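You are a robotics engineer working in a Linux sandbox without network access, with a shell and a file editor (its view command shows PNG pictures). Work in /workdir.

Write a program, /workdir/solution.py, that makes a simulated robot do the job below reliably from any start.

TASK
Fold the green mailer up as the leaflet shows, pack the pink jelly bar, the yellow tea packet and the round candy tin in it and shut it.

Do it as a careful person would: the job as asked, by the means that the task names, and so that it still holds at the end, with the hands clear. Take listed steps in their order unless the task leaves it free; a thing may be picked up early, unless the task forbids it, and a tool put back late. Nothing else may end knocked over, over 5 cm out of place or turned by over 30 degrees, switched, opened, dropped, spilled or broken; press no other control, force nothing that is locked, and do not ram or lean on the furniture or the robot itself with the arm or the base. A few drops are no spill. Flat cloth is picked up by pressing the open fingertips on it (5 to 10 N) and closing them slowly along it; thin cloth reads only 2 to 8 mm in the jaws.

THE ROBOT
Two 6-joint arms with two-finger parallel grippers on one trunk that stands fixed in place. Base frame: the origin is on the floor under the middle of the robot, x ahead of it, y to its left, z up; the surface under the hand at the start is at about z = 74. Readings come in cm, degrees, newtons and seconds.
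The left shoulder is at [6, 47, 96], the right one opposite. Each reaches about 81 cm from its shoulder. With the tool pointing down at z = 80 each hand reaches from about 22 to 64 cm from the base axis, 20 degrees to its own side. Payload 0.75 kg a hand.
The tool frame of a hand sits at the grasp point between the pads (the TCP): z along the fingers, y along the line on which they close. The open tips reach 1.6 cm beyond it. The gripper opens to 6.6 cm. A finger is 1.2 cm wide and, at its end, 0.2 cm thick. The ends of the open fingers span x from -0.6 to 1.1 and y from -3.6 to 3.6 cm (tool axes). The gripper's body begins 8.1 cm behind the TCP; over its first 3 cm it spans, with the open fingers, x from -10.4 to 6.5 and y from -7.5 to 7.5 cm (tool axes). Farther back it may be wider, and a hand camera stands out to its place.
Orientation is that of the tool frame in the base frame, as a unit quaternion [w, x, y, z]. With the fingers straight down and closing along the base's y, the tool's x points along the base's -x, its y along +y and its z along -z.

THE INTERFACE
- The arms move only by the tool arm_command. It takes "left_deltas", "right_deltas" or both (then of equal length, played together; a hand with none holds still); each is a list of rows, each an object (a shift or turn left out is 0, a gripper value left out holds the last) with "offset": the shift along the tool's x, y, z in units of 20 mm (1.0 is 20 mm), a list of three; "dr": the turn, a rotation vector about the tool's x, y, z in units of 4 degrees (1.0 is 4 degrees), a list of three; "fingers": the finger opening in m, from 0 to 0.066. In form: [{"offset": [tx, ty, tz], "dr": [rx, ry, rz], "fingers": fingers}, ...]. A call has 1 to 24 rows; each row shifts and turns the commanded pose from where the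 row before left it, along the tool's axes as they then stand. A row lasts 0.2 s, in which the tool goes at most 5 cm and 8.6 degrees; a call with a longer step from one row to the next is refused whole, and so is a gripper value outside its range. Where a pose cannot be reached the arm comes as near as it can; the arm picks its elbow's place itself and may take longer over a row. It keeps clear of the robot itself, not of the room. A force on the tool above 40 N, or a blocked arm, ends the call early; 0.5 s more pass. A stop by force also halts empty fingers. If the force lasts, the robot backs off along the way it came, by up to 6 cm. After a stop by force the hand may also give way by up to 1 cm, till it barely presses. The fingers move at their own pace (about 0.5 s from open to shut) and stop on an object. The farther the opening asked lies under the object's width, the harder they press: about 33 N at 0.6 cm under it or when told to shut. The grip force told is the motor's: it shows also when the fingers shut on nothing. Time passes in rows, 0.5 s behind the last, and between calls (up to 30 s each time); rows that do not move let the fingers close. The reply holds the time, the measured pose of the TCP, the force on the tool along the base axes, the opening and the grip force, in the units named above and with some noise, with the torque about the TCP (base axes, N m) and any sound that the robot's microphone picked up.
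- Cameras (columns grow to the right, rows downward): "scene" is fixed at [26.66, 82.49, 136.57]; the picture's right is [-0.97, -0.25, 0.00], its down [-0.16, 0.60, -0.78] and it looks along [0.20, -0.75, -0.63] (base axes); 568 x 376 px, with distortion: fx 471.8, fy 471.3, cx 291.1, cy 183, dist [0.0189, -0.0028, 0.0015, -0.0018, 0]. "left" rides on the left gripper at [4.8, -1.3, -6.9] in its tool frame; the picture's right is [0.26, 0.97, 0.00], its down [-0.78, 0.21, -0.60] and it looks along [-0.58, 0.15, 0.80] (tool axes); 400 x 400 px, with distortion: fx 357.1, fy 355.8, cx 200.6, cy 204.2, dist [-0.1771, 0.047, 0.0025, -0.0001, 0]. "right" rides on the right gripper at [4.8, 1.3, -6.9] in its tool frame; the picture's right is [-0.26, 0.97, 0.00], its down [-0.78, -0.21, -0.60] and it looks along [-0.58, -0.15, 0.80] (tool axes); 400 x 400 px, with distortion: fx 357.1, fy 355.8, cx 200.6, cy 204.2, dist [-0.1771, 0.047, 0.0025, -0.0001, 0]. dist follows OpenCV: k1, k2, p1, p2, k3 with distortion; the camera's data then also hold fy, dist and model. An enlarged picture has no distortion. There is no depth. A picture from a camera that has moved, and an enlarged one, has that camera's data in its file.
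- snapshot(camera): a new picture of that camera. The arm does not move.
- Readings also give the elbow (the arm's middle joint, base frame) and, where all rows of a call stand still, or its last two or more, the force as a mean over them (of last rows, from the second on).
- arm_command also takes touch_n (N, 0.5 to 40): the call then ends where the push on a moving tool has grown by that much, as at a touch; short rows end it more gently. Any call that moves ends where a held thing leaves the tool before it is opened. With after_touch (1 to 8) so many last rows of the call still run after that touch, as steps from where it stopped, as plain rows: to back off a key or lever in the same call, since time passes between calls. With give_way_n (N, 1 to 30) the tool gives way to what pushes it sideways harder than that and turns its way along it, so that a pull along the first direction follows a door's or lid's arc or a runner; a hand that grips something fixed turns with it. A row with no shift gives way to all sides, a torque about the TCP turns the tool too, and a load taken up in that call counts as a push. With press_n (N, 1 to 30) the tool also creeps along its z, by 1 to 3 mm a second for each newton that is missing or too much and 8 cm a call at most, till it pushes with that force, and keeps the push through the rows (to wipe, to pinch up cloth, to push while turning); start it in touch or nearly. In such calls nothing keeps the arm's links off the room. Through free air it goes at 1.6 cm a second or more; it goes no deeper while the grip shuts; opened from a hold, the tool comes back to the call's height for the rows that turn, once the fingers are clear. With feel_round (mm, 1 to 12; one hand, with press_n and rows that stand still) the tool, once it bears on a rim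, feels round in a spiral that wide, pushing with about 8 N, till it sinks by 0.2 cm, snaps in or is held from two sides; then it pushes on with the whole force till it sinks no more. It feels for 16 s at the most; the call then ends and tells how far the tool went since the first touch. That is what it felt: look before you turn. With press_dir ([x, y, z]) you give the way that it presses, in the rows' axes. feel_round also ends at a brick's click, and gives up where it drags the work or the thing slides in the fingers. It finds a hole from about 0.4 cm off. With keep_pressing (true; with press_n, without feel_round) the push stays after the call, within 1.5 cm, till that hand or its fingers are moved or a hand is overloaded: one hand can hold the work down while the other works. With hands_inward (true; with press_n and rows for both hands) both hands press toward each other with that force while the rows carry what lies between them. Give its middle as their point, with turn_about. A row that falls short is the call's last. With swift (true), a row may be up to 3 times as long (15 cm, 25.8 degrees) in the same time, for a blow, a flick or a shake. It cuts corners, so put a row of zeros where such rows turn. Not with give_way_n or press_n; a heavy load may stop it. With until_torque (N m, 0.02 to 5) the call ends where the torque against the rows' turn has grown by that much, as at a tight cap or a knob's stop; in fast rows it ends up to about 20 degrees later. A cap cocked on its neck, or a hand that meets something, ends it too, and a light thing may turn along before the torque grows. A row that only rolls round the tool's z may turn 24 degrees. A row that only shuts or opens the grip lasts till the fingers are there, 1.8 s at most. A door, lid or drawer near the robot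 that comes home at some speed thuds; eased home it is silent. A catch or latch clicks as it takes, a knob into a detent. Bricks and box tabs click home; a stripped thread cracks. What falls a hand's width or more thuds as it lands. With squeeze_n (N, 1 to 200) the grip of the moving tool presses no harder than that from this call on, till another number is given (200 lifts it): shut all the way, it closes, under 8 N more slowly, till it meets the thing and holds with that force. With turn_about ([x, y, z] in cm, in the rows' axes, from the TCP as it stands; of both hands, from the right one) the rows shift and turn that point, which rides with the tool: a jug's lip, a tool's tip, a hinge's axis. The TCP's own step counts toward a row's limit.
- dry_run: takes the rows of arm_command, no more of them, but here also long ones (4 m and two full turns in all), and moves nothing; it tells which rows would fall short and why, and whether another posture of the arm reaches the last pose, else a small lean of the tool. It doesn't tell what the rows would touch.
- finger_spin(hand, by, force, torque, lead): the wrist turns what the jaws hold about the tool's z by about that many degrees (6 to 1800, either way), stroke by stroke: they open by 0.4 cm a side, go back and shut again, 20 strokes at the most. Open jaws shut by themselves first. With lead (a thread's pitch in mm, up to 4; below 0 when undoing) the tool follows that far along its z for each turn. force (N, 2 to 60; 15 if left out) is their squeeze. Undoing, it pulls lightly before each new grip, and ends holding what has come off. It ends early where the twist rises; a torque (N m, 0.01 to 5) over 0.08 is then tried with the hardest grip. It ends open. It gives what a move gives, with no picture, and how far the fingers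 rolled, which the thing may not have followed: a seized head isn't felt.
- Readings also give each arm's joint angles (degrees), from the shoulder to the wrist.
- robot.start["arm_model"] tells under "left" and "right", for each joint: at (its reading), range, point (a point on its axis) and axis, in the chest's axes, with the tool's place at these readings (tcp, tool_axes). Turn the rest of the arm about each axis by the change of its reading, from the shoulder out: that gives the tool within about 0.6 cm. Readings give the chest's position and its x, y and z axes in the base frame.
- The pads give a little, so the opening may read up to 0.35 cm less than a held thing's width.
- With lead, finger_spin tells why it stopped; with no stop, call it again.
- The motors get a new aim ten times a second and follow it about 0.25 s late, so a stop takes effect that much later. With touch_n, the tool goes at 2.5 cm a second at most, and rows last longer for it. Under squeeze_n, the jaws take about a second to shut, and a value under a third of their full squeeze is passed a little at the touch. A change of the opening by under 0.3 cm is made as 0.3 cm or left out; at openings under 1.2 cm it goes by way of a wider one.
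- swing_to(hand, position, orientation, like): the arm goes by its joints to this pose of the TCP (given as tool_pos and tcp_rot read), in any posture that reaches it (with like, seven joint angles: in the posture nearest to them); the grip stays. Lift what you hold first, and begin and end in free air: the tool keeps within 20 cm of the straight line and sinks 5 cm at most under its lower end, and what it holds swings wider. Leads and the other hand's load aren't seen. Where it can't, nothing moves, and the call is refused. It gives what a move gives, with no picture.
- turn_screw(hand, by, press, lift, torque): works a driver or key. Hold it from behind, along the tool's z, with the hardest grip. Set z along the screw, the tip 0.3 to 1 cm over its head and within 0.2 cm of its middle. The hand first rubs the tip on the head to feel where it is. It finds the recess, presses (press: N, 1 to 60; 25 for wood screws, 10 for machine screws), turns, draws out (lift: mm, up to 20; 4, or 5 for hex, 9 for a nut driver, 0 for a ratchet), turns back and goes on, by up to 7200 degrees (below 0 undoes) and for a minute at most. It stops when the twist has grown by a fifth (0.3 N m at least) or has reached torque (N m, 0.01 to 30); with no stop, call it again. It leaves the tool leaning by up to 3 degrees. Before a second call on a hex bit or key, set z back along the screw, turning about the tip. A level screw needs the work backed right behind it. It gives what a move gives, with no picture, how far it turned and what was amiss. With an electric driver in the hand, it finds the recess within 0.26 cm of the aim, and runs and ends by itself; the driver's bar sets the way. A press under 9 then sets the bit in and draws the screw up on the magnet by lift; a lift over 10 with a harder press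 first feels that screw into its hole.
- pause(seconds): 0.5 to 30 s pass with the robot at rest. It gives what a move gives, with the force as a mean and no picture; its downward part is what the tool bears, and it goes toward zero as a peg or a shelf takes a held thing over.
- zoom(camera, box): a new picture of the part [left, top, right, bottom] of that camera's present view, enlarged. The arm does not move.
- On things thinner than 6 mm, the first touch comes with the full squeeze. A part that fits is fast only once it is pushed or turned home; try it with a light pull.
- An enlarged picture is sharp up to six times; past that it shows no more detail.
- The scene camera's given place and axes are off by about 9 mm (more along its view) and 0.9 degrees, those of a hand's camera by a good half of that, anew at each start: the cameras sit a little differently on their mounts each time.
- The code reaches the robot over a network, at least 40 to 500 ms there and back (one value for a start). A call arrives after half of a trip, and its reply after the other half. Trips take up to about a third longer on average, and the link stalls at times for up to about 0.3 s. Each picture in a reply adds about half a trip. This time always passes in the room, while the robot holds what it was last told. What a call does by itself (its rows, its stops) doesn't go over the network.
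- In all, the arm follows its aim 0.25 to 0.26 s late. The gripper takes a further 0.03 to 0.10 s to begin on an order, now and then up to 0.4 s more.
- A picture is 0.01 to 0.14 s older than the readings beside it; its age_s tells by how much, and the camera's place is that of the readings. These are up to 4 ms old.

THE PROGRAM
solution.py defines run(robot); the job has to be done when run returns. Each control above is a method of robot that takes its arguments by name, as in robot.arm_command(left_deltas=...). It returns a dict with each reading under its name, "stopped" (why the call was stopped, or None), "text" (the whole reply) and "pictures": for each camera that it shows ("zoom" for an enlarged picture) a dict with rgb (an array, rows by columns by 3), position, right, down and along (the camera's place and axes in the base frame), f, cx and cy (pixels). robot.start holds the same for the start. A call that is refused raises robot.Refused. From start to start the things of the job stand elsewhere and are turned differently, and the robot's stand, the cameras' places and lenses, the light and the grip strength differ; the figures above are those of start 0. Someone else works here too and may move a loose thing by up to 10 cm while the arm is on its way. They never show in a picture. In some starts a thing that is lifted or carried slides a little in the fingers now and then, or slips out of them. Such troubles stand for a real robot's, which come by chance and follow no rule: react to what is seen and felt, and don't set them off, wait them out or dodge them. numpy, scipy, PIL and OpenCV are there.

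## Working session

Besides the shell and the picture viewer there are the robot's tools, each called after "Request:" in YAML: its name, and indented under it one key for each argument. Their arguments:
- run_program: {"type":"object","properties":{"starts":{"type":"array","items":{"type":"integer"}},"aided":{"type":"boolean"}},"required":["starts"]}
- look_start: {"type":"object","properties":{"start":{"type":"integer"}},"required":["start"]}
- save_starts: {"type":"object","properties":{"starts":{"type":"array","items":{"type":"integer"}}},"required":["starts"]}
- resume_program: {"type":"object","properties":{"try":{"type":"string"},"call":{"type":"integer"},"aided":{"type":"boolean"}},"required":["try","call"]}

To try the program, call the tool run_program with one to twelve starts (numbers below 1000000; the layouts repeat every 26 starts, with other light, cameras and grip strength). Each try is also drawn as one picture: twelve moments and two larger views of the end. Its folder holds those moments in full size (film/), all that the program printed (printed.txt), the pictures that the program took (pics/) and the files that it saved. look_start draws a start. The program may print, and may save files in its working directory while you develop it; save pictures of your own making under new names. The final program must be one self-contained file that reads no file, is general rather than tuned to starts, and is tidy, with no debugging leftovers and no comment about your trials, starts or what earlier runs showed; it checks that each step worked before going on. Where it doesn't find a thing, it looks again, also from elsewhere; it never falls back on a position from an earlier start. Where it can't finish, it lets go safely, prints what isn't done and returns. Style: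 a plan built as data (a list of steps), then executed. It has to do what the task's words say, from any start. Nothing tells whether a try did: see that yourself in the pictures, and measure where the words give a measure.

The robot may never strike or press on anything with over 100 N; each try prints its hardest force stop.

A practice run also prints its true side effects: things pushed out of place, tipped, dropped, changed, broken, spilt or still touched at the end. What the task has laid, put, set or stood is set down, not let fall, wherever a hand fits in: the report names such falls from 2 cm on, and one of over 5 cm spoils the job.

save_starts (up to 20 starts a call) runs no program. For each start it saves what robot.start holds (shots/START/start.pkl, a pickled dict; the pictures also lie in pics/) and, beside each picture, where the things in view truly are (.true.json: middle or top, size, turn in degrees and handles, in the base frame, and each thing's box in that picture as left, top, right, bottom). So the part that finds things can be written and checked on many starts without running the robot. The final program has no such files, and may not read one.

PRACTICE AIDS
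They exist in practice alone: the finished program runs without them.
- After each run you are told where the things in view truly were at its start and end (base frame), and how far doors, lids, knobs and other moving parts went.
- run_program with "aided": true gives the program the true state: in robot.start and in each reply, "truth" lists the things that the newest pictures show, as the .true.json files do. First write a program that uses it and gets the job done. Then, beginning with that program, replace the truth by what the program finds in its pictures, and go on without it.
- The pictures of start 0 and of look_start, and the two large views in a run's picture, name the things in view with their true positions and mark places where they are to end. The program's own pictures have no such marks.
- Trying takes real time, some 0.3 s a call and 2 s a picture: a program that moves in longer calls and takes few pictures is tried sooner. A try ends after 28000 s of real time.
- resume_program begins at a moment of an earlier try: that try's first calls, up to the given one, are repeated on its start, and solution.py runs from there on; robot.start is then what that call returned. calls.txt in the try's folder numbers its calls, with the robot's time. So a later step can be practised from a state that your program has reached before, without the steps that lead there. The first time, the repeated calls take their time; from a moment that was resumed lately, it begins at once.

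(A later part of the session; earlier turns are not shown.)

```bash
cd /workdir && ls && wc -l src/*.py && cat mk.sh && cat src/task.py
```

```text
c.sh
cal.pkl
d.sh
devlib.py
e.sh
f.sh
g.sh
kin.txt
kin_a.txt
kin_b.txt
known.pkl
known.py
l.sh
lat.py
lg.sh
loc.py
localsim.py
looklib.py
mk.sh
mont.py
old
pics
rect.py
rep.py
runs
s.sh
shots
solution.py
src
start0
t_all.py
t_b.py
t_c3.py
t_c4.py
t_c5.py
t_c6.py
t_c7.py
t_c8.py
t_cal.py
t_cal2.py
t_cb.py
t_ear.py
t_f1.py
t_f2.py
t_flick.py
t_fr.py
t_h2.py
t_h3.py
t_h4.py
t_hh.py
t_i1.py
t_i2.py
t_i3.py
t_kin.py
t_l1.py
t_l2.py
t_l3.py
t_l4.py
t_lay.py
t_mv.py
t_ph.py
t_r3.py
t_r4.py
t_room.py
t_room2.py
t_s1.py
t_s2.py
t_slot.py
t_st.py
t_top.py
t_v1.py
t_v10.py
t_v2.py
t_v3.py
t_v4.py
t_v5.py
t_v6.py
t_v7.py
t_v8.py
t_v9.py
t_x.py
tx.sh
v
x_flick.py
   128 src/arm.py
   314 src/cell.py
   257 src/dev.py
   172 src/fit.py
   145 src/look.py
   159 src/model.py
   186 src/motion.py
   331 src/ops.py
   470 src/task.py
   350 src/vision.py
  2512 total
#!/bin/bash
# usage: ./mk.sh "arguments of develop()"   or   ./mk.sh final
cd /workdir/src
if [ "$1" = final ]; then cat arm.py model.py motion.py cell.py vision.py fit.py look.py ops.py task.py > ../solution.py; exit; fi
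cat arm.py model.py motion.py cell.py vision.py fit.py look.py ops.py task.py dev.py $2 > ../solution.py
printf "\n\ndef run(robot):\n    develop(robot, $1)\n" >> ../solution.py


class Packer(Lookout):
    """The steps of the job. Each begins from the mailer as last seen, so it can be tried again."""

    def __init__(self, robot):
        super().__init__(robot)
        self.attempt = 0
        self.by_side = False
        self.front_rest = 0
        self.items = {}

    def press(self, hand, k, force):
        self.play(press_on(hand, k, force))
        self.staying.add(hand)

    def lift(self, hand):
        self.play(lift_off(hand, self.keys[hand]))
        self.staying.discard(hand)

    def grip_key(self, hand, by_side=False, *style):
        return side_grip(hand) if by_side else front_grip(hand, self.folds[hand + " front ear"] > 30, self.folds["front"], *style)

    def take(self, hand, k, by_side=False):
        self.play(pinch(hand, k))
        self.holder, self.by_side, self.front_rest = hand, by_side, self.folds["front"]
        self.staying.add(hand)
        self.check_grip()
        self.look()
        self.regrip(hand)

    def check_grip(self):
        arm, (thin, thick) = self.arms[self.holder], (0.55, 1.25) if self.by_side else (0.1, 0.5)
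        if not thin < arm.width < thick or arm.grip < 15:
            raise Trouble(f"the {self.holder} hand has no grip on the mailer")

    def release(self):
        if self.holder:
            self.play(let_go(self.holder, self.keys[self.holder]))
            self.staying.discard(self.holder)
            self.holder = None

    def set_front(self, angle):
        """Lean the gripped front wall to this angle."""
        k = self.keys[self.holder]
        x, _, z = key_pose(k)[:3, 1]
        self.follow(self.holder, [about_front(k, angle - np.degrees(np.arctan2(x, z)) % 180)], turn=3, rest=True)
        self.folds["front"] = angle

    def best_place(self, moves, hands):
        """Where these hands, keeping their places on the mailer, should draw it for these moves; and the room there."""
        grips = {hand: self.keys[hand] for hand in hands}
        return self.spot([to(hand, k) for hand, k in grips.items()] + moves, grips)

    def bring(self, moves, followed=False):
        """With the hand that grips it, bring the mailer to where these moves have room; says whether it moved."""
        hands = [self.holder, other(self.holder)][:1 + followed]
        place, _ = self.best_place(moves, hands)
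        if np.all(place == self.place()):
            return False
        self.drag(place, hands)
        return True

    def make_room(self, moves):
        """Leave the mailer standing free where these moves have room."""
        enough = min(1.0, self.spot(moves)[1] - 0.3)
        for _ in range(3):
            if self.holder:
                self.bring(let_go(self.holder, self.keys[self.holder]) + moves)
                self.release()
                self.look()
            if self.room(moves) >= enough:
                break
            place, room = self.spot(moves)
            options = [(hand, self.grip_key(hand, False, steeper, roll)) for steeper in (0, 20, 38, -8) for roll in (-90, 90) for hand in HANDS]
            rooms = [min(self.room(pinch(hand, k)) + 0.3, self.way_room(place[None], {hand: k})[0],
                         self.room(pinch(hand, k), place[None])[0] + 0.5, 2) - n / 30 for n, (hand, k) in enumerate(options)]
            if max(rooms) < -0.3:
                rooms = [self.room(pinch(hand, k)) for hand, k in options]
            self.take(*options[np.argmax(rooms)])
            enough -= 0.3
        self.release()

    def hold(self, hand, work, wall=None, by_side=False):
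        """Have this hand hold the mailer, by the side wall or with the front wall at this angle, at a place where
        the moves that work(grip) gives have room."""
        def planned(k, wall_now):
            final = k if wall is None else about_front(k, wall - wall_now)
            return [along(hand, [final])] + work(final)

        k, held = self.grip_key(hand, by_side), self.keys[hand]
        rest = self.front_rest if self.holder else self.folds["front"]
        fresh = k if by_side else about_front(k, rest - self.folds["front"])
        anew = pinch(hand, fresh) + planned(fresh, rest)
        if (self.holder, self.by_side) != (hand, by_side) or gap(key_pose(k), key_pose(held))[1] > 12 or (
                self.best_place(planned(held, self.folds["front"]), [hand])[1] < min(0.4, self.spot(anew)[1] - 0.5)):
            self.make_room(anew if self.spot(anew)[1] > 0.6 else pinch(hand, fresh))
            self.take(hand, self.grip_key(hand, by_side), by_side)
        self.check_grip()
        self.regrip(hand)
        if wall is not None:
            self.set_front(wall)
        if self.bring(work(self.keys[hand])):
            self.look()

    def work(self, holder, moves, wall=None, by_side=False):
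        """Hold the mailer and make these moves, which are worked out anew from the last look."""
        self.hold(holder, moves, wall, by_side)
        self.play(moves(self.keys[holder]))

    def explore(self):
        for hand in HANDS:
            self.arms.settle(hand)
        views = [View(self.robot.snapshot(camera=name)["pictures"][name]) for name in ("scene", *HANDS)]
        place, seen = find_blank(views, (38, 5), 28, range(-180, 180, 4))
        if seen < 300:
            for hand in HANDS:
                self.park(hand)
            raise Trouble("the flat mailer is not found")
        self.box = standing(place)
        self.leaflet_x = max(59, self.card_points()[:, 0].max())
        views = self.calibrate()
        self.table_x, self.leaflet_x, self.board = survey(views, self.box)
        self.things["board"] = apply(self.board, slab(BOARD))

    def slide(self, place):
        """Press the flat blank with a fingertip of each hand that reaches it and draw it toward a place."""
        way, keys = self.way_to(place), {}
        for hand in HANDS:
            options = [press_on(hand, mirror(key((x, y, 0), 0, (5, lean)), side_of(hand)), 9)
                       for x, y in DRAW_BY for lean in (12, 27, 40)]
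            rooms = [min(self.hand_rooms(hand, moves, way).min(), 1.5) - n / 40 for n, moves in enumerate(options)]
            if max(rooms) > -0.4:
                keys[hand] = options[np.argmax(rooms)]
        if len(keys) < 2:
            hand = "right" if "right" in keys else "left"
            keys = {hand: press_on(hand, mirror(key((3, 0, 0), 0, (5, 20)), side_of(hand)), 9)}
            place = np.r_[place[:2], self.place()[2]]
        for hand, moves in keys.items():
            self.play(moves)
        self.drag(place, list(keys), 0)
        for hand in keys:
            self.lift(hand)

    def start_front(self):
        push, down = ((13, 6), (14, 8), (12, 5))[self.attempt % 3]
        moves = press_on("left", HOLD_FLAT, 18) + flick_front(push, down) + press_on("left", HOLD_FRONT, 15) + crease_front()
        for enough in (1.2, 0.6, 0.3, 0):
            place, _ = self.spot(moves, None, range(-5, 21, 5), enough)
            if np.all(place == self.place()):
                break
            self.slide(place)
            self.look()
        self.press("left", HOLD_FLAT, 22)
        self.look()
        self.play(flick_front(push, down))
        self.lift("left")

    def crease_front(self):
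        self.press("left", HOLD_FRONT, 15)
        self.look()
        self.play(crease_front())
        self.lift("left")

    def raise_back(self):
        self.hold("right", lambda grip: under_lid(grip) + press_on("right", HOLD_BACK, 15) + raise_back(), self.folds["front"] + 8)
        self.play(under_lid(self.keys["right"]))
        self.release()
        self.press("right", HOLD_BACK, 15)
        self.play(raise_back())
        self.lift("right")

    def crease_back(self):
        def pressing(lean):
            return [to("right", back_key(112, lean)), along("right", [back_key(160, lean)])]

        rest, hold = self.folds["back"], press_on("right", HOLD_STRIP, 16)
        self.make_room(hold + lay_back(rest) + pressing(40) + ease_back())
        self.press("right", HOLD_STRIP, 16)
        self.play(lay_back(self.folds["back"]))
        self.staying.add("left")
        self.lift("right")
        self.look({"back": 145})
        start = self.folds["back"]
        lean = max((32, 40, 48, 24, 56), key=lambda lean: min(self.room(pressing(lean)), 1))
        self.play([to("right", back_key(start - 25, lean)), along("right", [back_key(start, lean)], step=1.0)])
        for stage in range(1, 12):
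            self.follow("right", [back_key(start + 3 * stage, lean, min(4 + 1.5 * stage, 20))] * 2, step=1.0)
            tip = apply(inverse(self.box) @ self.arms["right"].true, cuboid((-0.35, 0.85), (-0.2, 0.2), TIP[2:]))
            pressed = np.degrees(np.arctan2(tip[:, 2] - CARD, tip[:, 0] - 5.15)).max()
            if pressed > 157 + 2 * self.attempt or np.linalg.norm(self.arms["right"].force) > 34:
                break
        self.follow("right", [back_key(start, lean), back_key(start - 25, lean)], step=1.0)
        self.press("right", HOLD_STRIP, 16)
        self.play(ease_back())
        self.staying.discard("left")
        self.lift("right")
        self.folds.update({"left back ear": -20, "right back ear": -20})

    def fold_ears(self, hand):
        def moves(_):
            ears = [(end, self.folds[wall], self.folds[f"{hand} {wall} ear"]) for end, wall in ((1, "back"), (-1, "front"))]
            return sum((fold_ear(hand, end, 87 if end < 0 else wall, ear) for end, wall, ear in ears if ear < 84), [])

        self.work(other(hand), moves, 87)

    def start_side(self, side):
        """Roll the mailer onto this side's strip, which starts the outer wall's fold."""
        def moves(grip):
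            return rock(hand, grip, side_of(side), 62 + 3 * self.attempt)

        hand = other(side)
        self.hold(hand, moves, self.front_rest + 4 * (self.folds[hand + " inner"] < 60) if self.holder else None)
        self.make_way(hand, [], self.card_points()[::9] + 14 * UP)
        self.play(moves(self.keys[hand]))

    def roll_side(self, hand):
        outer, slope = np.cumsum([self.folds[f"{hand} {part}"] for part in ("outer", "top", "inner")])[[0, 2]]
        first, then = (raise_strip(hand), curl_strip(hand)) if slope < 125 else (take_curled(hand, outer, slope), [])
        if self.folds["back"] < 87:
            first = right_back(hand, self.folds["back"]) + first
        rest = then + roll_strip(hand) + close_strip(hand) + seat_tab(hand) + leave_strip(hand)
        whole = self.spot([to(other(hand), front_grip(other(hand), True, 88))] + first + rest)[1] > 0.4
        self.hold(other(hand), lambda _: first + rest * int(whole), 88.5)
        self.play(first)
        if not whole:
            self.bring(rest, followed=True)
        self.arms.text = ""
        self.play(then + roll_strip(hand))
        for opening in (0.8, 0.7, 0.85, 0.8):
            with suppress(Stopped):
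                self.play(close_strip(hand))
                if self.arms[hand].width < 1.2:
                    self.play(seat_tab(hand, opening))
            if "click" in self.arms.text:
                break
            self.play(lower_strip(hand, self.arms[hand].width + 0.3))
        self.play(leave_strip(hand))

    def open_lid(self):
        self.work("left", lambda _: open_lid("right", self.folds["lid"]))

    def fold_flap(self):
        self.work("left", lambda _: fold_flap("right", self.folds["lid"]), by_side=True)

    def bend_wing(self, hand):
        def moves(_):
            return bend_wing(hand, self.folds["lid"], self.folds[hand + " wing"])

        self.hold(other(hand), lambda grip: moves(grip) + fold_wing(hand, self.folds["lid"]), by_side=True)
        self.play(moves(None))

    def fold_wing(self, hand):
        self.work(other(hand), lambda _: fold_wing(hand, self.folds["lid"], self.folds[hand + " wing"]), by_side=True)

    def shut_lid(self):
        def tip():
            return tip_lid("left", self.folds["lid"], self.folds["flap"])

        for hand in HANDS:
            if self.folds[hand + " wing"] < 82:
                self.fold_wing(hand)
                self.look({hand + " wing": 92})
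        rest = shut_lid("left") + press_lid("left")
        self.hold("right", lambda grip: let_go("right", grip) + tip() + rest, by_side=True)
        self.play(tip())
        self.release()
        self.folds.update(lid=25, flap=124)
        self.park("right")
        self.play(rest)

    def level_at(self, point):
        """The height of what a thing at this point would stand on."""
        if np.all(np.abs(apply(inverse(self.board), point)[:2]) < np.array(BOARD[:2]) / 2):
            return TABLE_Z + BOARD[2]
        return TABLE_Z + CARD * np.all(np.abs(apply(inverse(self.box), point)[:2]) < (5.15, 7.6))

    def note(self, view, name, near, span):
        """Look for an item in a view and keep its pose; says whether it is there."""
        pose = find_item(view, name, near, span, self.level_at(near))
        if pose is not None and pose[2, 3] != self.level_at(pose[:3, 3]):
            pose = find_item(view, name, pose[:3, 3], 4, self.level_at(pose[:3, 3]))
        if pose is not None:
            self.items[name] = pose
            self.things[name] = apply(pose, slab(ITEMS[name]))
        return pose is not None

    def find(self, name):
        """Look from above: over the board, on the way to the mailer, and round them; says whether the item is seen."""
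        board, box = self.board[:3, 3], self.box[:3, 3]
        round_board = [board + shift for shift in ((-10, 0, 0), (10, 0, 0), (0, -12, 0))]
        for target, first in product((board, (board + box) / 2, box, *round_board), (0, 5)):
            with suppress(Trouble):
                self.turn_to("right", target, FROM_ABOVE[first:])
                view = self.shot("right")
                for neighbour in set(ITEMS) - set(self.packed) - {name}:
                    self.note(view, neighbour, target, 20)
                if self.note(view, name, target, 20):
                    return True
        return False

    def grasp(self, name):
        """The hand's pose for the best of the ways to take an item."""
        arm, size = self.arms["right"], ITEMS[name]
        cloud = np.vstack([self.card_points(), *(points for thing, points in self.things.items() if thing not in (name, "board"))])
        options = []
        for turn, tilt in product(range(0, 360, 20 if name == "candy tin" else 180), (0, -10, 10, -18, 18)):
            hold = frame(rx(np.radians(tilt)), (0, 0, 0.4 + abs(tilt) / 20)) @ key_pose(item_key(0, 0, -0.4, 0))
            pose = self.items[name] @ frame(rz(np.radians(turn))) @ hold
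            if all(arm.allows(arm.kin.solve(frame(p=up * UP) @ pose), OPEN) for up in (0, 8)):
                twist = abs(np.degrees(arm.kin.solve(pose)[5]))
                clear = min(self.clearance("right", pose, min(size[1] + 2.2, OPEN), cloud), 0.8)
                options.append((clear - abs(tilt) / 20 - twist / 400, pose))
        if not options:
            raise Trouble(f"the {name} is out of reach")
        return max(options, key=lambda option: option[0])[1]

    def pick(self, name):
        """Come down on an item, looking at it on the way, and lift it."""
        arm, size = self.arms["right"], ITEMS[name]
        self.idle.discard("right")
        for _ in range(4):
            before = self.items[name]
            self.reach("right", frame(p=5 * UP) @ self.grasp(name), OPEN)
            if self.note(self.shot("right"), name, before[:3, 3], 5):
                if gap(before, self.items[name])[0] < 1.2:
                    break
            elif not self.find(name):
                raise Trouble(f"the {name} is gone")
        pose = self.grasp(name)
        opening = min(size[1] + 2.2, OPEN)
        self.arms.play({"right": line(arm.true, frame(p=2.5 * UP) @ pose, 1.5) + line(frame(p=2.5 * UP) @ pose, pose, 1.0)},
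                       {"right": opening})
        self.arms.play({"right": [pose] * 2}, {"right": 0}, rest=False, squeeze_n=10 if name == "candy tin" else 4.5)
        for _ in range(3):
            if arm.width > size[1] + 0.1:
                self.arms.take(self.robot.pause(seconds=1))
        self.things.pop(name)
        self.arms.play({"right": line(pose, frame(p=2.5 * UP) @ pose, 1.3)}, rest=False)

    def check_held(self, name):
        if not -0.7 < self.arms["right"].width - ITEMS[name][1] < 0.5:
            raise Trouble(f"the {name} is not in the hand")

    def carry_in(self, name, y, level):
        size = ITEMS[name]
        self.pick(name)
        self.check_held(name)
        body = apply(inverse(key_pose(item_key(0, 0, 0, 0))), block(size))
        self.load["right"] = hull_planes(body), body
        self.staying.add("right")
        self.look()
        for move in put_in(size, y, level):
            if self.arms["right"].opening == 0:
                self.check_held(name)
            self.play([move])
        self.load.clear()
        self.staying.discard("right")

    def inside(self, pose):
        return pose is not None and np.all(np.abs(apply(inverse(self.box), pose[:3, 3])[:2]) < (3.2, 6.2))

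    def seen_inside(self, name, level):
        self.turn_to("right", self.box[:3, 3], FROM_ABOVE)
        return self.inside(find_item(self.shot("right"), name, self.box[:3, 3], 8, TABLE_Z + level))

    def pack(self, name, y, level):
        if name not in self.packed:
            self.make_room(put_in(ITEMS[name], y, level) + pinch("left", side_grip("left")))
            if not self.find(name):
                raise Trouble(f"the {name} is not found")
            if not self.inside(self.items[name]):
                self.carry_in(name, y, level)
            self.packed.append(name)
        if not self.seen_inside(name, level) and self.find(name) and not self.inside(self.items[name]):
            self.packed.remove(name)
            raise Trouble(f"the {name} lies outside the mailer")
        self.things.pop(name, None)

    def check(self, goal):
        """Look at the folds that a step should have made; gives what is amiss, or None."""
        self.look({name: expected for name, (expected, _, _) in goal.items()})
        for name, (_, low, high) in goal.items():
            if not low <= self.folds[name] <= high:
                return f"the {name} panel stands at {self.folds[name]:.0f} degrees"
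        for side in HANDS:
            if f"{side} top" in goal:
                self.fixed |= {name: goal[name][0] for name in locked(side)} | dict.fromkeys(["front", "back", *ears(side)], 90)
                self.folds |= self.fixed
                self.front_rest = 90

    def back_off(self, hand):
        """Open the fingers a little and draw the hand away from whatever it touches."""
        arm = self.arms[hand]
        start, inward = arm.true, unit((arm.kin.shoulder - arm.true[:3, 3]) * [1, 1, 0])
        for shift in (UP - 6 * start[:3, 2], 6 * UP, 5 * UP + 3 * inward, 5 * UP + (3, 0, 0)):
            with suppress(Trouble):
                self.arms.play({hand: [start] * 3 + line(start, frame(p=shift) @ start, 1.5)},
                               {hand: arm.width + 2}, squeeze_n=200)
                break
        self.idle.add(hand)

    def let_all_go(self):
        for hand in sorted(set(HANDS) - self.idle, key=lambda hand: hand in self.staying):
            self.back_off(hand)
        self.holder = None
        self.staying.clear()
        self.load.clear()


def locked(side):
    """A side wall that has not locked springs back, so its outer panel tells."""
    return {f"{side} outer": (90, 83, 98), f"{side} top": (81, -10, 125), f"{side} inner": (98, -10, 135)}


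def ears(side):
    return {f"{side} {wall} ear": (89, 83, 125) for wall in ("front", "back")}


# Each step: what it does, its method and arguments, and the folds that must be seen after it (expected, least, most).
PLAN = [
    ("find the mailer and the board", Packer.explore, (), {}),
    ("start the front wall's fold", Packer.start_front, (), {"front": (23, 16, 110)}),
    ("fold the front wall up", Packer.crease_front, (), {"front": (77, 62, 100)}),
    ("start the back wall's fold", Packer.raise_back, (), {"back": (40, 28, 100)}),
    ("fold the back wall up", Packer.crease_back, (), {"back": (89, 82, 97)}),
    ("fold the left ears in", Packer.fold_ears, ("left",), ears("left")),
    ("fold the right ears in", Packer.fold_ears, ("right",), ears("right")),
    ("start the right side wall's fold", Packer.start_side, ("right",), {"right outer": (25, 16, 100)}),
    ("roll the right side wall in and lock it", Packer.roll_side, ("right",), locked("right")),
    ("lean the lid back", Packer.open_lid, (), {"lid": (-14, -30, -6)}),
    ("start the left side wall's fold", Packer.start_side, ("left",), {"left outer": (25, 16, 100)}),
    ("roll the left side wall in and lock it", Packer.roll_side, ("left",), locked("left")),
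    ("pack the jelly bar", Packer.pack, ("jelly bar", 2.8, CARD), {}),
    ("pack the tea packet", Packer.pack, ("tea packet", -2.3, CARD), {}),
    ("pack the candy tin", Packer.pack, ("candy tin", 0, 2.1), {}),
    ("fold the flap in", Packer.fold_flap, (), {"flap": (57, 40, 80)}),
    ("start the right wing's fold", Packer.bend_wing, ("right",), {"right wing": (43, 30, 110)}),
    ("fold the right wing in", Packer.fold_wing, ("right",), {"right wing": (92, 84, 115)}),
    ("start the left wing's fold", Packer.bend_wing, ("left",), {"left wing": (43, 30, 110)}),
    ("fold the left wing in", Packer.fold_wing, ("left",), {"left wing": (92, 84, 115)}),
    ("shut the lid", Packer.shut_lid, (), {"lid": (90, 85, 100), "flap": (88, 80, 130)}),
]


def carry_out(packer, step, arguments, goal):
    """Try a step a few times; gives what was amiss the last time, or None once it has worked."""
    for packer.attempt in range(6):
        try:
            if packer.attempt and packer.board is not None and not packer.check(goal) and goal:
                return None
            step(packer, *arguments)
            if goal and (fault := packer.check(goal)):
                raise Trouble(fault)
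            return None
        except (Trouble, packer.robot.Refused) as trouble:
            amiss = trouble
            packer.let_all_go()
    return amiss


def run(robot):
    packer = Packer(robot)
    for number, (_, *step) in enumerate(PLAN):
        if amiss := carry_out(packer, *step):
            print(f"Stopped: {amiss}. Not done: " + "; ".join(words for words, *_ in PLAN[number:]) + ".")
            break
    for hand in HANDS:
        with suppress(Trouble):
            packer.park(hand)
```

```bash
cd /workdir && cat src/ops.py
```

```text
# A move is (hand, keys, options). With options None the hand travels through free air to its one key.
def cos(a):
    return np.cos(np.radians(a))


def sin(a):
    return np.sin(np.radians(a))


def to(hand, k):
    return hand, [k], None


def along(hand, keys, **options):
    return hand, list(keys), options


def press_on(hand, k, force):
    """Set a fingertip on the flat card and hold it down."""
    k = set_on(k, CARD, force)
    return [to(hand, moved(k, 2 * UP)), along(hand, [moved(k), k], step=0.8, rest=True)]


def lift_off(hand, k):
    return [along(hand, [moved(k), moved(k, 2.2 * UP)], step=1.0)]


def on_wall(end, radius, angle, y, off=0.0):
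    """A point by the front (end -1) or back (end 1) wall, off cm outside its plane."""
    return end * (5.15 + radius * cos(angle) + off * sin(angle)), y, CARD / 2 + radius * sin(angle) - off * cos(angle)


def flick_front(push, down):
    """Set a fingertip on the table before the front wall, push against its edge and take it up along its arc."""
    def at(angle, out=0.0, push=0, down=0):
        radial, onward = np.array([[-cos(angle), 0, sin(angle)], [sin(angle), 0, cos(angle)]])
        k = set_on(key((-5.15 + 0.3 * min(angle / 30, 1), -6.3, 0), 90, (-3, -28), OPEN, 1), 0)
        return moved(k, (5.9 + out) * radial, -radial * push - UP * down + onward * min(angle / 5, 3.5) * (push > 0))

    return [to("right", moved(at(0, 0.8), 1.3 * UP)),
            along("right", [at(0, 0.8, 0, down), at(0, 0, 3, down), at(0, 0, push / 2, down), at(0, 0, push, down / 2)], step=0.5),
            along("right", [at(a, 0, np.interp(a, (30, 55), (push, 6))) for a in (0, 3, 6, 9, 12, 16, 20, *range(25, 56, 5))]),
            along("right", [at(55, 1.2), at(35, 2)])]


def crease_front():
    def at(radius, angle, back=-6, opening=3.5):
        return key(on_wall(-1, radius, angle, -5), 90, (back, -36), opening, 1)

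    return [to("right", at(7, 12, -3, OPEN)),
            along("right", [at(5.4, 14, -3, OPEN), at(4.6, 32, -8, OPEN), at(4.2, 55, -10, OPEN), at(4.2, 90, -8, 5)], step=1.2),
            along("right", [at(4.4, a) for a in (104, 119, 134, 149, 153)], step=1.2),
            along("right", [at(4.7, 130), at(5.2, 95), at(8, 80)], step=2)]


def about_front(k, angle):
    """The key turned inward about the front wall's crease."""
    return turned(k, (-5.15, 0, CARD / 2), (0, angle, 0))


def front_grip(hand, ear_in, wall, steeper=0, roll=-90):
    """A pinch on the front wall; once the ear on the hand's side is folded in, it is over that ear."""
    y, z, lean = (2.0, 4.0, 44) if ear_in else (4.5, 2.8, 35)
    return about_front(mirror(key((-5.15, y, z), roll, (0, lean - steeper)), side_of(hand)), wall - 90)


def side_grip(hand):
    return mirror(key((-0.8, 8.0, 4.0), 180, (-38, 0)), side_of(hand))


def drawn_back(k, distance, opening):
    return moved(k, -distance * key_pose(k)[:3, 2], opening=opening)


def pinch(hand, k):
    return [to(hand, drawn_back(k, 5.5, 3.8)), along(hand, [moved(k, opening=3.8), moved(k, opening=2), k, k], rest=True)]


def let_go(hand, k):
    return [along(hand, [k, moved(k, opening=3.4), drawn_back(k, 5.5, 3.4)])]


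def lid_key(a, y=4.8, radius=11.8):
    return key(on_wall(1, radius, a, y), max(18 - a * 1.05, -92), (-15 + min(a, 60) * 0.25, 53 + min(a, 40) * 0.35), OPEN, 1)


def under_lid(grip):
    at = lid_key
    raised = turned(turned(grip, (25.9, 0, 0), (0, 9, 0)), (25.9, -6, 0), (4, 0, 0))
    return [to("left", moved(at(0, 14), 1.5 * UP)), along("right", [raised]),
            along("left", [at(1.5, 14), at(1.5, 9), at(2)]), along("right", [grip])]


def raise_back():
    at = lid_key
    return [along("left", [at(a) for a in (8, 18, 32, 48)], step=2), along("left", [at(a) for a in (63, 75, 85, 93)], step=2),
            along("left", [at(a, 4) for a in (75, 55, 40)] + [at(38, 15)], step=3)]


def lay_back(rest):
    def at(a, y=3.8):
        return lid_key(a, y, 12.8)

    return [to("left", at(rest - 14, 15)), along("left", [at(rest - 14), at(rest + 5)], step=2),
            along("left", [at(a) for a in np.linspace(rest + 5, 105, 5)[1:]] + [lid_key(120)], step=2),
            along("left", [lid_key(132), lid_key(141, radius=10.8), lid_key(149, radius=10)], step=2)]


def back_key(angle, lean, force=0):
    slant = (180 - angle) / 2
    return key(on_wall(1, 4.8, angle, -4.5, 0.15), 0, (5, -lean), push=(-force * sin(slant), 0, -force * cos(slant)))


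def ease_back():
    return [along("left", [lid_key(a) for a in (125, 105, 88, 74)] + [lid_key(74, 15)], step=3)]


DRAW_BY = (0, 11), (3, 11), (-3, 11), (8, 10), (0, 17), (-3, 17), (15, 6), (-8, 10)
HOLD_FLAT = key((3, -5.3, 0), 0, (12, 32))
HOLD_FRONT = key((3.7, 3, 0), 0, (15, 32))
HOLD_BACK = key((-1, -2.5, 0), 180, (-12, -38))
HOLD_STRIP = key((0, -15.5, 0), 90, (0, -42), OPEN)


def fold_in(hand, place, start, spare):
    """Sweep a panel inward with one finger, and squeeze it against the panel that it hangs on till the fingers are
    spare cm apart. place(angle, depth, reach, opening) gives the key for a fingertip so far from their crease."""
    def at(angle, radius, behind=1.3):
        depth = radius * sin(angle) - 0.2 * cos(angle)
        return place(angle, depth, radius * cos(angle) + 0.6 * sin(angle), max(depth + 0.15 + behind, 0))

    shut = place(180, spare / 2 + 0.2, -2.8, spare)
    return [to(hand, at(start - 28, 5.4)),
            along(hand, [at(a, 3.25) for a in np.linspace(start - 24, 72, 8)], step=1.0),
            along(hand, [at(100, 3.1, 1.0), at(125, 3.0, 0.5)], step=1.0),
            along(hand, [at(150, 2.9, 0.1)] + [shut] * 4, step=1.2),
            along(hand, [at(140, 3.0, 0.8), at(100, 3.3), at(65, 5.3, 1.2)], step=2)]


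def from_side(hand, end, hinge, heights, leans, pivot, tilt, tip_first=0):
    """For fold_in on an upright crease of a panel that stands at the front (end -1) or back (end 1),
    tilted outward about a pivot this high."""
    def place(angle, depth, reach, opening):
        height, lean = (np.interp(angle, (70, 165), ends) for ends in (heights, leans))
        trail = end * np.interp(angle, (-35, 0, 28, 60), (0, tip_first, tip_first, 0))
        k = key((end * (5.15 - depth), hinge + reach, height), -90, (trail, lean), opening, -end)
        return mirror(turned(k, (end * 5.15, 0, pivot), (0, end * tilt, 0)), side_of(hand))

    return place


def fold_ear(hand, end, wall, start=0):
    return fold_in(hand, from_side(hand, end, 8.0, (1.8, 2.8), (42, 57), CARD / 2, 90 - wall, 14 * (end > 0)), start, 0.85)


def right_back(hand, start):
    """Push the back wall upright from behind with the outer finger."""
    def at(angle, away=0):
        k = drawn_back(key(on_wall(1, 4.4, 90, 7.0, 0.15), -90, (0, 55), OPEN, 1), away, OPEN)
        return mirror(turned(k, (5.15, 0, CARD / 2), (0, 90 - angle, 0)), side_of(hand))

    return [to(hand, at(start - 12, 4)), along(hand, [at(start - 12), at(96), at(96), at(start - 8), at(start - 8, 4)], step=1.0)]


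def fold_wing(hand, lid, start=42):
    return fold_in(hand, from_side(hand, 1, 7.2, (10.6, 11.3), (62, 70), 5.95, -lid), start, 0)


def bend_wing(hand, lid, start=0, most=88):
    def at(angle, opening=0, away=0):
        k = drawn_back(key((5.15, 7.2 + 2.9, 5.95 + 5.9), -90, (0, 46)), away, opening)
        k = turned(turned(k, (5.15, 7.2, 0), (0, 0, angle)), (5.15, 0, 5.95), (0, -lid, 0))
        return mirror(k, side_of(hand))

    back = 0.56 * most - 6
    return [to(hand, at(start, 5, 4.5)), along(hand, [at(start, 5), at(start, 2), at(start), at(start)], rest=True),
            along(hand, [at(a) for a in np.linspace(start, most, 8)[1:]]),
            along(hand, [at(a) for a in np.linspace(most, back, 4)[1:]] + [at(back, 3), at(back, 3, 4.5)], step=2)]


def rock(hand, grip, side, top=55):
    def at(angle):
        return turned(moved(grip, -0.2 * UP * (angle > 0)), (0, side * 8.33, 0), (-side * angle, 0, 0))

    return [along(hand, [at(a) for a in np.linspace(0, top, 7)[1:]], step=2),
            along(hand, [at(a) for a in np.linspace(top, 0, 5)[1:]], step=3),
            along(hand, [moved(grip, opening=1.6)] * 3 + [grip] * 3, rest=True)]


def strip_key(hand, y, z, lean, roll, opening=0, push=0):
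    """The inner finger's tip by a side wall."""
    return mirror(key((-0.6, y, z), roll, (-4 - (roll + 174) / 15, lean), opening, 1, (0, 0, -push)), side_of(hand))


def astride(hand, y, z, outer_z, outer_y=8.45, push=0):
    lean = np.degrees(np.arctan2(z - outer_z, outer_y - y))
    return strip_key(hand, y, z, lean, -172 + 0.6 * lean, min(np.hypot(z - outer_z, outer_y - y), OPEN), push)


def raise_strip(hand):
    def at(angle, radius, lean):
        return strip_key(hand, 8.33 + radius * cos(angle), 0.15 + radius * sin(angle), lean, -174 + 1.8 * lean)

    return [to(hand, at(7, 14, 40)),
            along(hand, [at(8, 10.5, 40), at(25, 10, 42), at(45, 9.8, 40), at(65, 9.6, 35), at(85, 9.6, 28)], step=2)]


def curl_strip(hand):
    def at(angle, radius, lean, opening=0):
        return strip_key(hand, 8.0 + radius * cos(angle), 5.95 + radius * sin(angle), lean, -174 + 1.8 * lean, opening)

    return [along(hand, [at(110, 3.8, 24), at(135, 4.0, 15, 3), astride(hand, 4.2, 7.8, 7.0, 10.7),
                         astride(hand, 3.7, 6.4, 5.0, 9.9), astride(hand, 3.6, 5.8, 4.7, 8.6)], step=1.2)]


def take_curled(hand, outer, slope):
    """Come astride a strip that is curled already, its inner wall at this slope, and set its outer wall up."""
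    def at(part, spare=0.15):
        a, b = outer + part * (90 - outer), slope + part * (185 - slope)
        y, z = 8.33 + 5.8 * cos(a) + 0.6 * cos(b - 50), 0.15 + 5.8 * sin(a) + 0.6 * sin(b - 50)
        return astride(hand, y + 3.5 * cos(b) + spare * sin(b), z + 3.5 * sin(b) - spare * cos(b),
                       0.15 + 4.7 * sin(a) - spare * cos(a), 8.33 + 4.7 * cos(a) + spare * sin(a))

    return [to(hand, drawn_back(at(0, 0.8), 3.5, at(0, 0.8)[OPENING])),
            along(hand, [at(0, 0.8), at(0), at(0.33), at(0.67), at(1), astride(hand, 3.6, 5.8, 4.7, 8.6)], step=1.0)]


def roll_strip(hand):
    return [along(hand, [astride(hand, 3.7, 4.8, 4.1), astride(hand, 4.0, 3.6, 3.3), astride(hand, 4.5, 2.5, 2.5),
                         astride(hand, 5.2, 1.5, 1.7)], step=0.8)]


def close_strip(hand):
    return [along(hand, [astride(hand, 6.0, 1.7, 1.9), astride(hand, 6.8, 2.1, 2.2, 8.4), astride(hand, 7.5, 2.6, 2.6, 8.2),
                         astride(hand, 7.5, 2.8, 2.8, 8.2)], step=0.6)]


def seat_tab(hand, opening=0.8):
    def at(z, push):
        return astride(hand, 7.9 - opening / 2, z, z, 7.9 + opening / 2, push)

    return [along(hand, [at(3.4, 0)] * 2), along(hand, [at(2.2, 8), at(1.4, 10)], step=0.4)]


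def lower_strip(hand, width):
    return [along(hand, [astride(hand, 8.45 - width, 2.6, 2.6), astride(hand, 8.45 - width, 1.4, 1.6)])]


def leave_strip(hand):
    return [along(hand, [astride(hand, 6.4, 2.6, 2.6, 9.6), astride(hand, 6.4, 8, 8, 9.6)], step=2)]


def on_lid(angle, s, y, off=0.0):
    """A point s cm from the lid's crease and off cm outside its plane; the lid stands upright at angle 0."""
    return 5.15 - s * sin(angle) + off * cos(angle), y, 5.95 + s * cos(angle) + off * sin(angle)


def open_lid(hand, start=0, end=-50):
    def at(angle, off=-0.4):
        return mirror(key(on_lid(angle, 8, 4.5, off), -130, (-30 - 0.3 * angle, 42)), side_of(hand))

    return [to(hand, at(start, -2.5)), along(hand, [at(a) for a in np.linspace(start, end, 5)], step=2),
            along(hand, [at(end / 2), at(0, -1)], step=3)]


def on_flap(lid, flap, d, y, off=0.0):
    x, _, z = on_lid(lid, 9.85, y)
    return x - d * sin(lid + flap) + off * cos(lid + flap), y, z + d * cos(lid + flap) + off * sin(lid + flap)


def fold_flap(hand, lid, most=112):
    def at(angle, y=4.2, opening=0):
        k = key((5.15, y, 5.95 + 9.85 + 2.8), 90, (0, 82), opening)
        k = turned(turned(k, (5.15, 0, 5.95 + 9.85), (0, -angle, 0)), (5.15, 0, 5.95), (0, -lid, 0))
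        return mirror(k, side_of(hand))

    back = 0.56 * most - 6
    return [to(hand, at(0, 9.5, 5)), along(hand, [at(0, opening=5), at(0, opening=2), at(0), at(0)], rest=True),
            along(hand, [at(a) for a in np.linspace(0, most, 9)[1:]]),
            along(hand, [at(a) for a in np.linspace(most, back, 4)[1:]] + [at(back, opening=3), at(back, 9.5, 3)], step=2)]


def lid_grip(hand, lid, flap, d=3.2, s=6.6, off=0.15):
    """One fingertip on the flap, d cm from their crease, and the other on the lid."""
    front, back = np.array(on_flap(lid, flap, d, 0.5, off)), np.array(on_lid(lid, s, 0.5, off))
    x, _, z = back - front
    k = key(back, -90, (0, 20), np.hypot(x, z), 1)
    return mirror(turned(k, back, (0, -np.degrees(np.arctan2(z, x)), 0)), side_of(hand))


def tip_lid(hand, lid, flap, most=124):
    def at(*place):
        return lid_grip(hand, *place)

    return [to(hand, at(lid, flap, 3.0, 8.0, 1.3)),
            along(hand, [at(lid, flap, 3.2, 7.8), at(lid + 14, flap + 8, 3.2, 7.4), at(14, 85, 3.2, 6.8)], step=1.0),
            along(hand, [at(20, 105), at(24, most), at(25, most)], step=1.0)]


def shut_lid(hand, most=124):
    def at(*place):
        return lid_grip(hand, *place)

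    return [along(hand, [at(a, most) for a in (34, 42, 50)], step=1.0), along(hand, [at(58, most), at(66, most)], step=0.8)]


def press_lid(hand):
    def at(angle, s, pitch, opening, off=0.15, push=0):
        point = on_lid(angle, s, 0.5, off)
        return mirror(turned(key(point, -90, (0, 20), opening, 1, (0, 0, -push)), point, (0, -pitch, 0)), side_of(hand))

    return [along(hand, [at(69, 6.6, 24, 3.9), at(72, 6.8, 8, 5)], step=0.8),
            along(hand, [at(80, 7, -4, 5.5), at(90, 7, -8, 5.5, push=4), at(93, 7, -8, 5.5, push=8)], step=0.6),
            along(hand, [at(90, 7, -8, 5.5), at(90, 7, -8, 5.5, 4)], step=0.8)]


def item_key(x, y, z, opening):
    return key((x, y, z + 0.4), 180, (-22, 0), opening)


def put_in(size, y, level):
    """Lower a held thing into the mailer, slide it up to the back wall and let go."""
    def at(x, z, opening=0):
        return item_key(x, y, level + z, opening)

    x, wide = min(4.2 - size[0] / 2, 1.0), size[1] + 0.6
    last = x + (1.1 if size[0] > 7 else 0)
    return [to("right", at(x, 8.5 - level)), along("right", [at(x, 3), at(x, 0.6), at(last, 0.4), at(last, -0.1)], step=1.2, rest=True),
            along("right", [at(last, -0.1, wide)], grip=wide), along("right", [at(x, 8.5 - level, wide)], step=2.5, squeeze_n=200)]
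```

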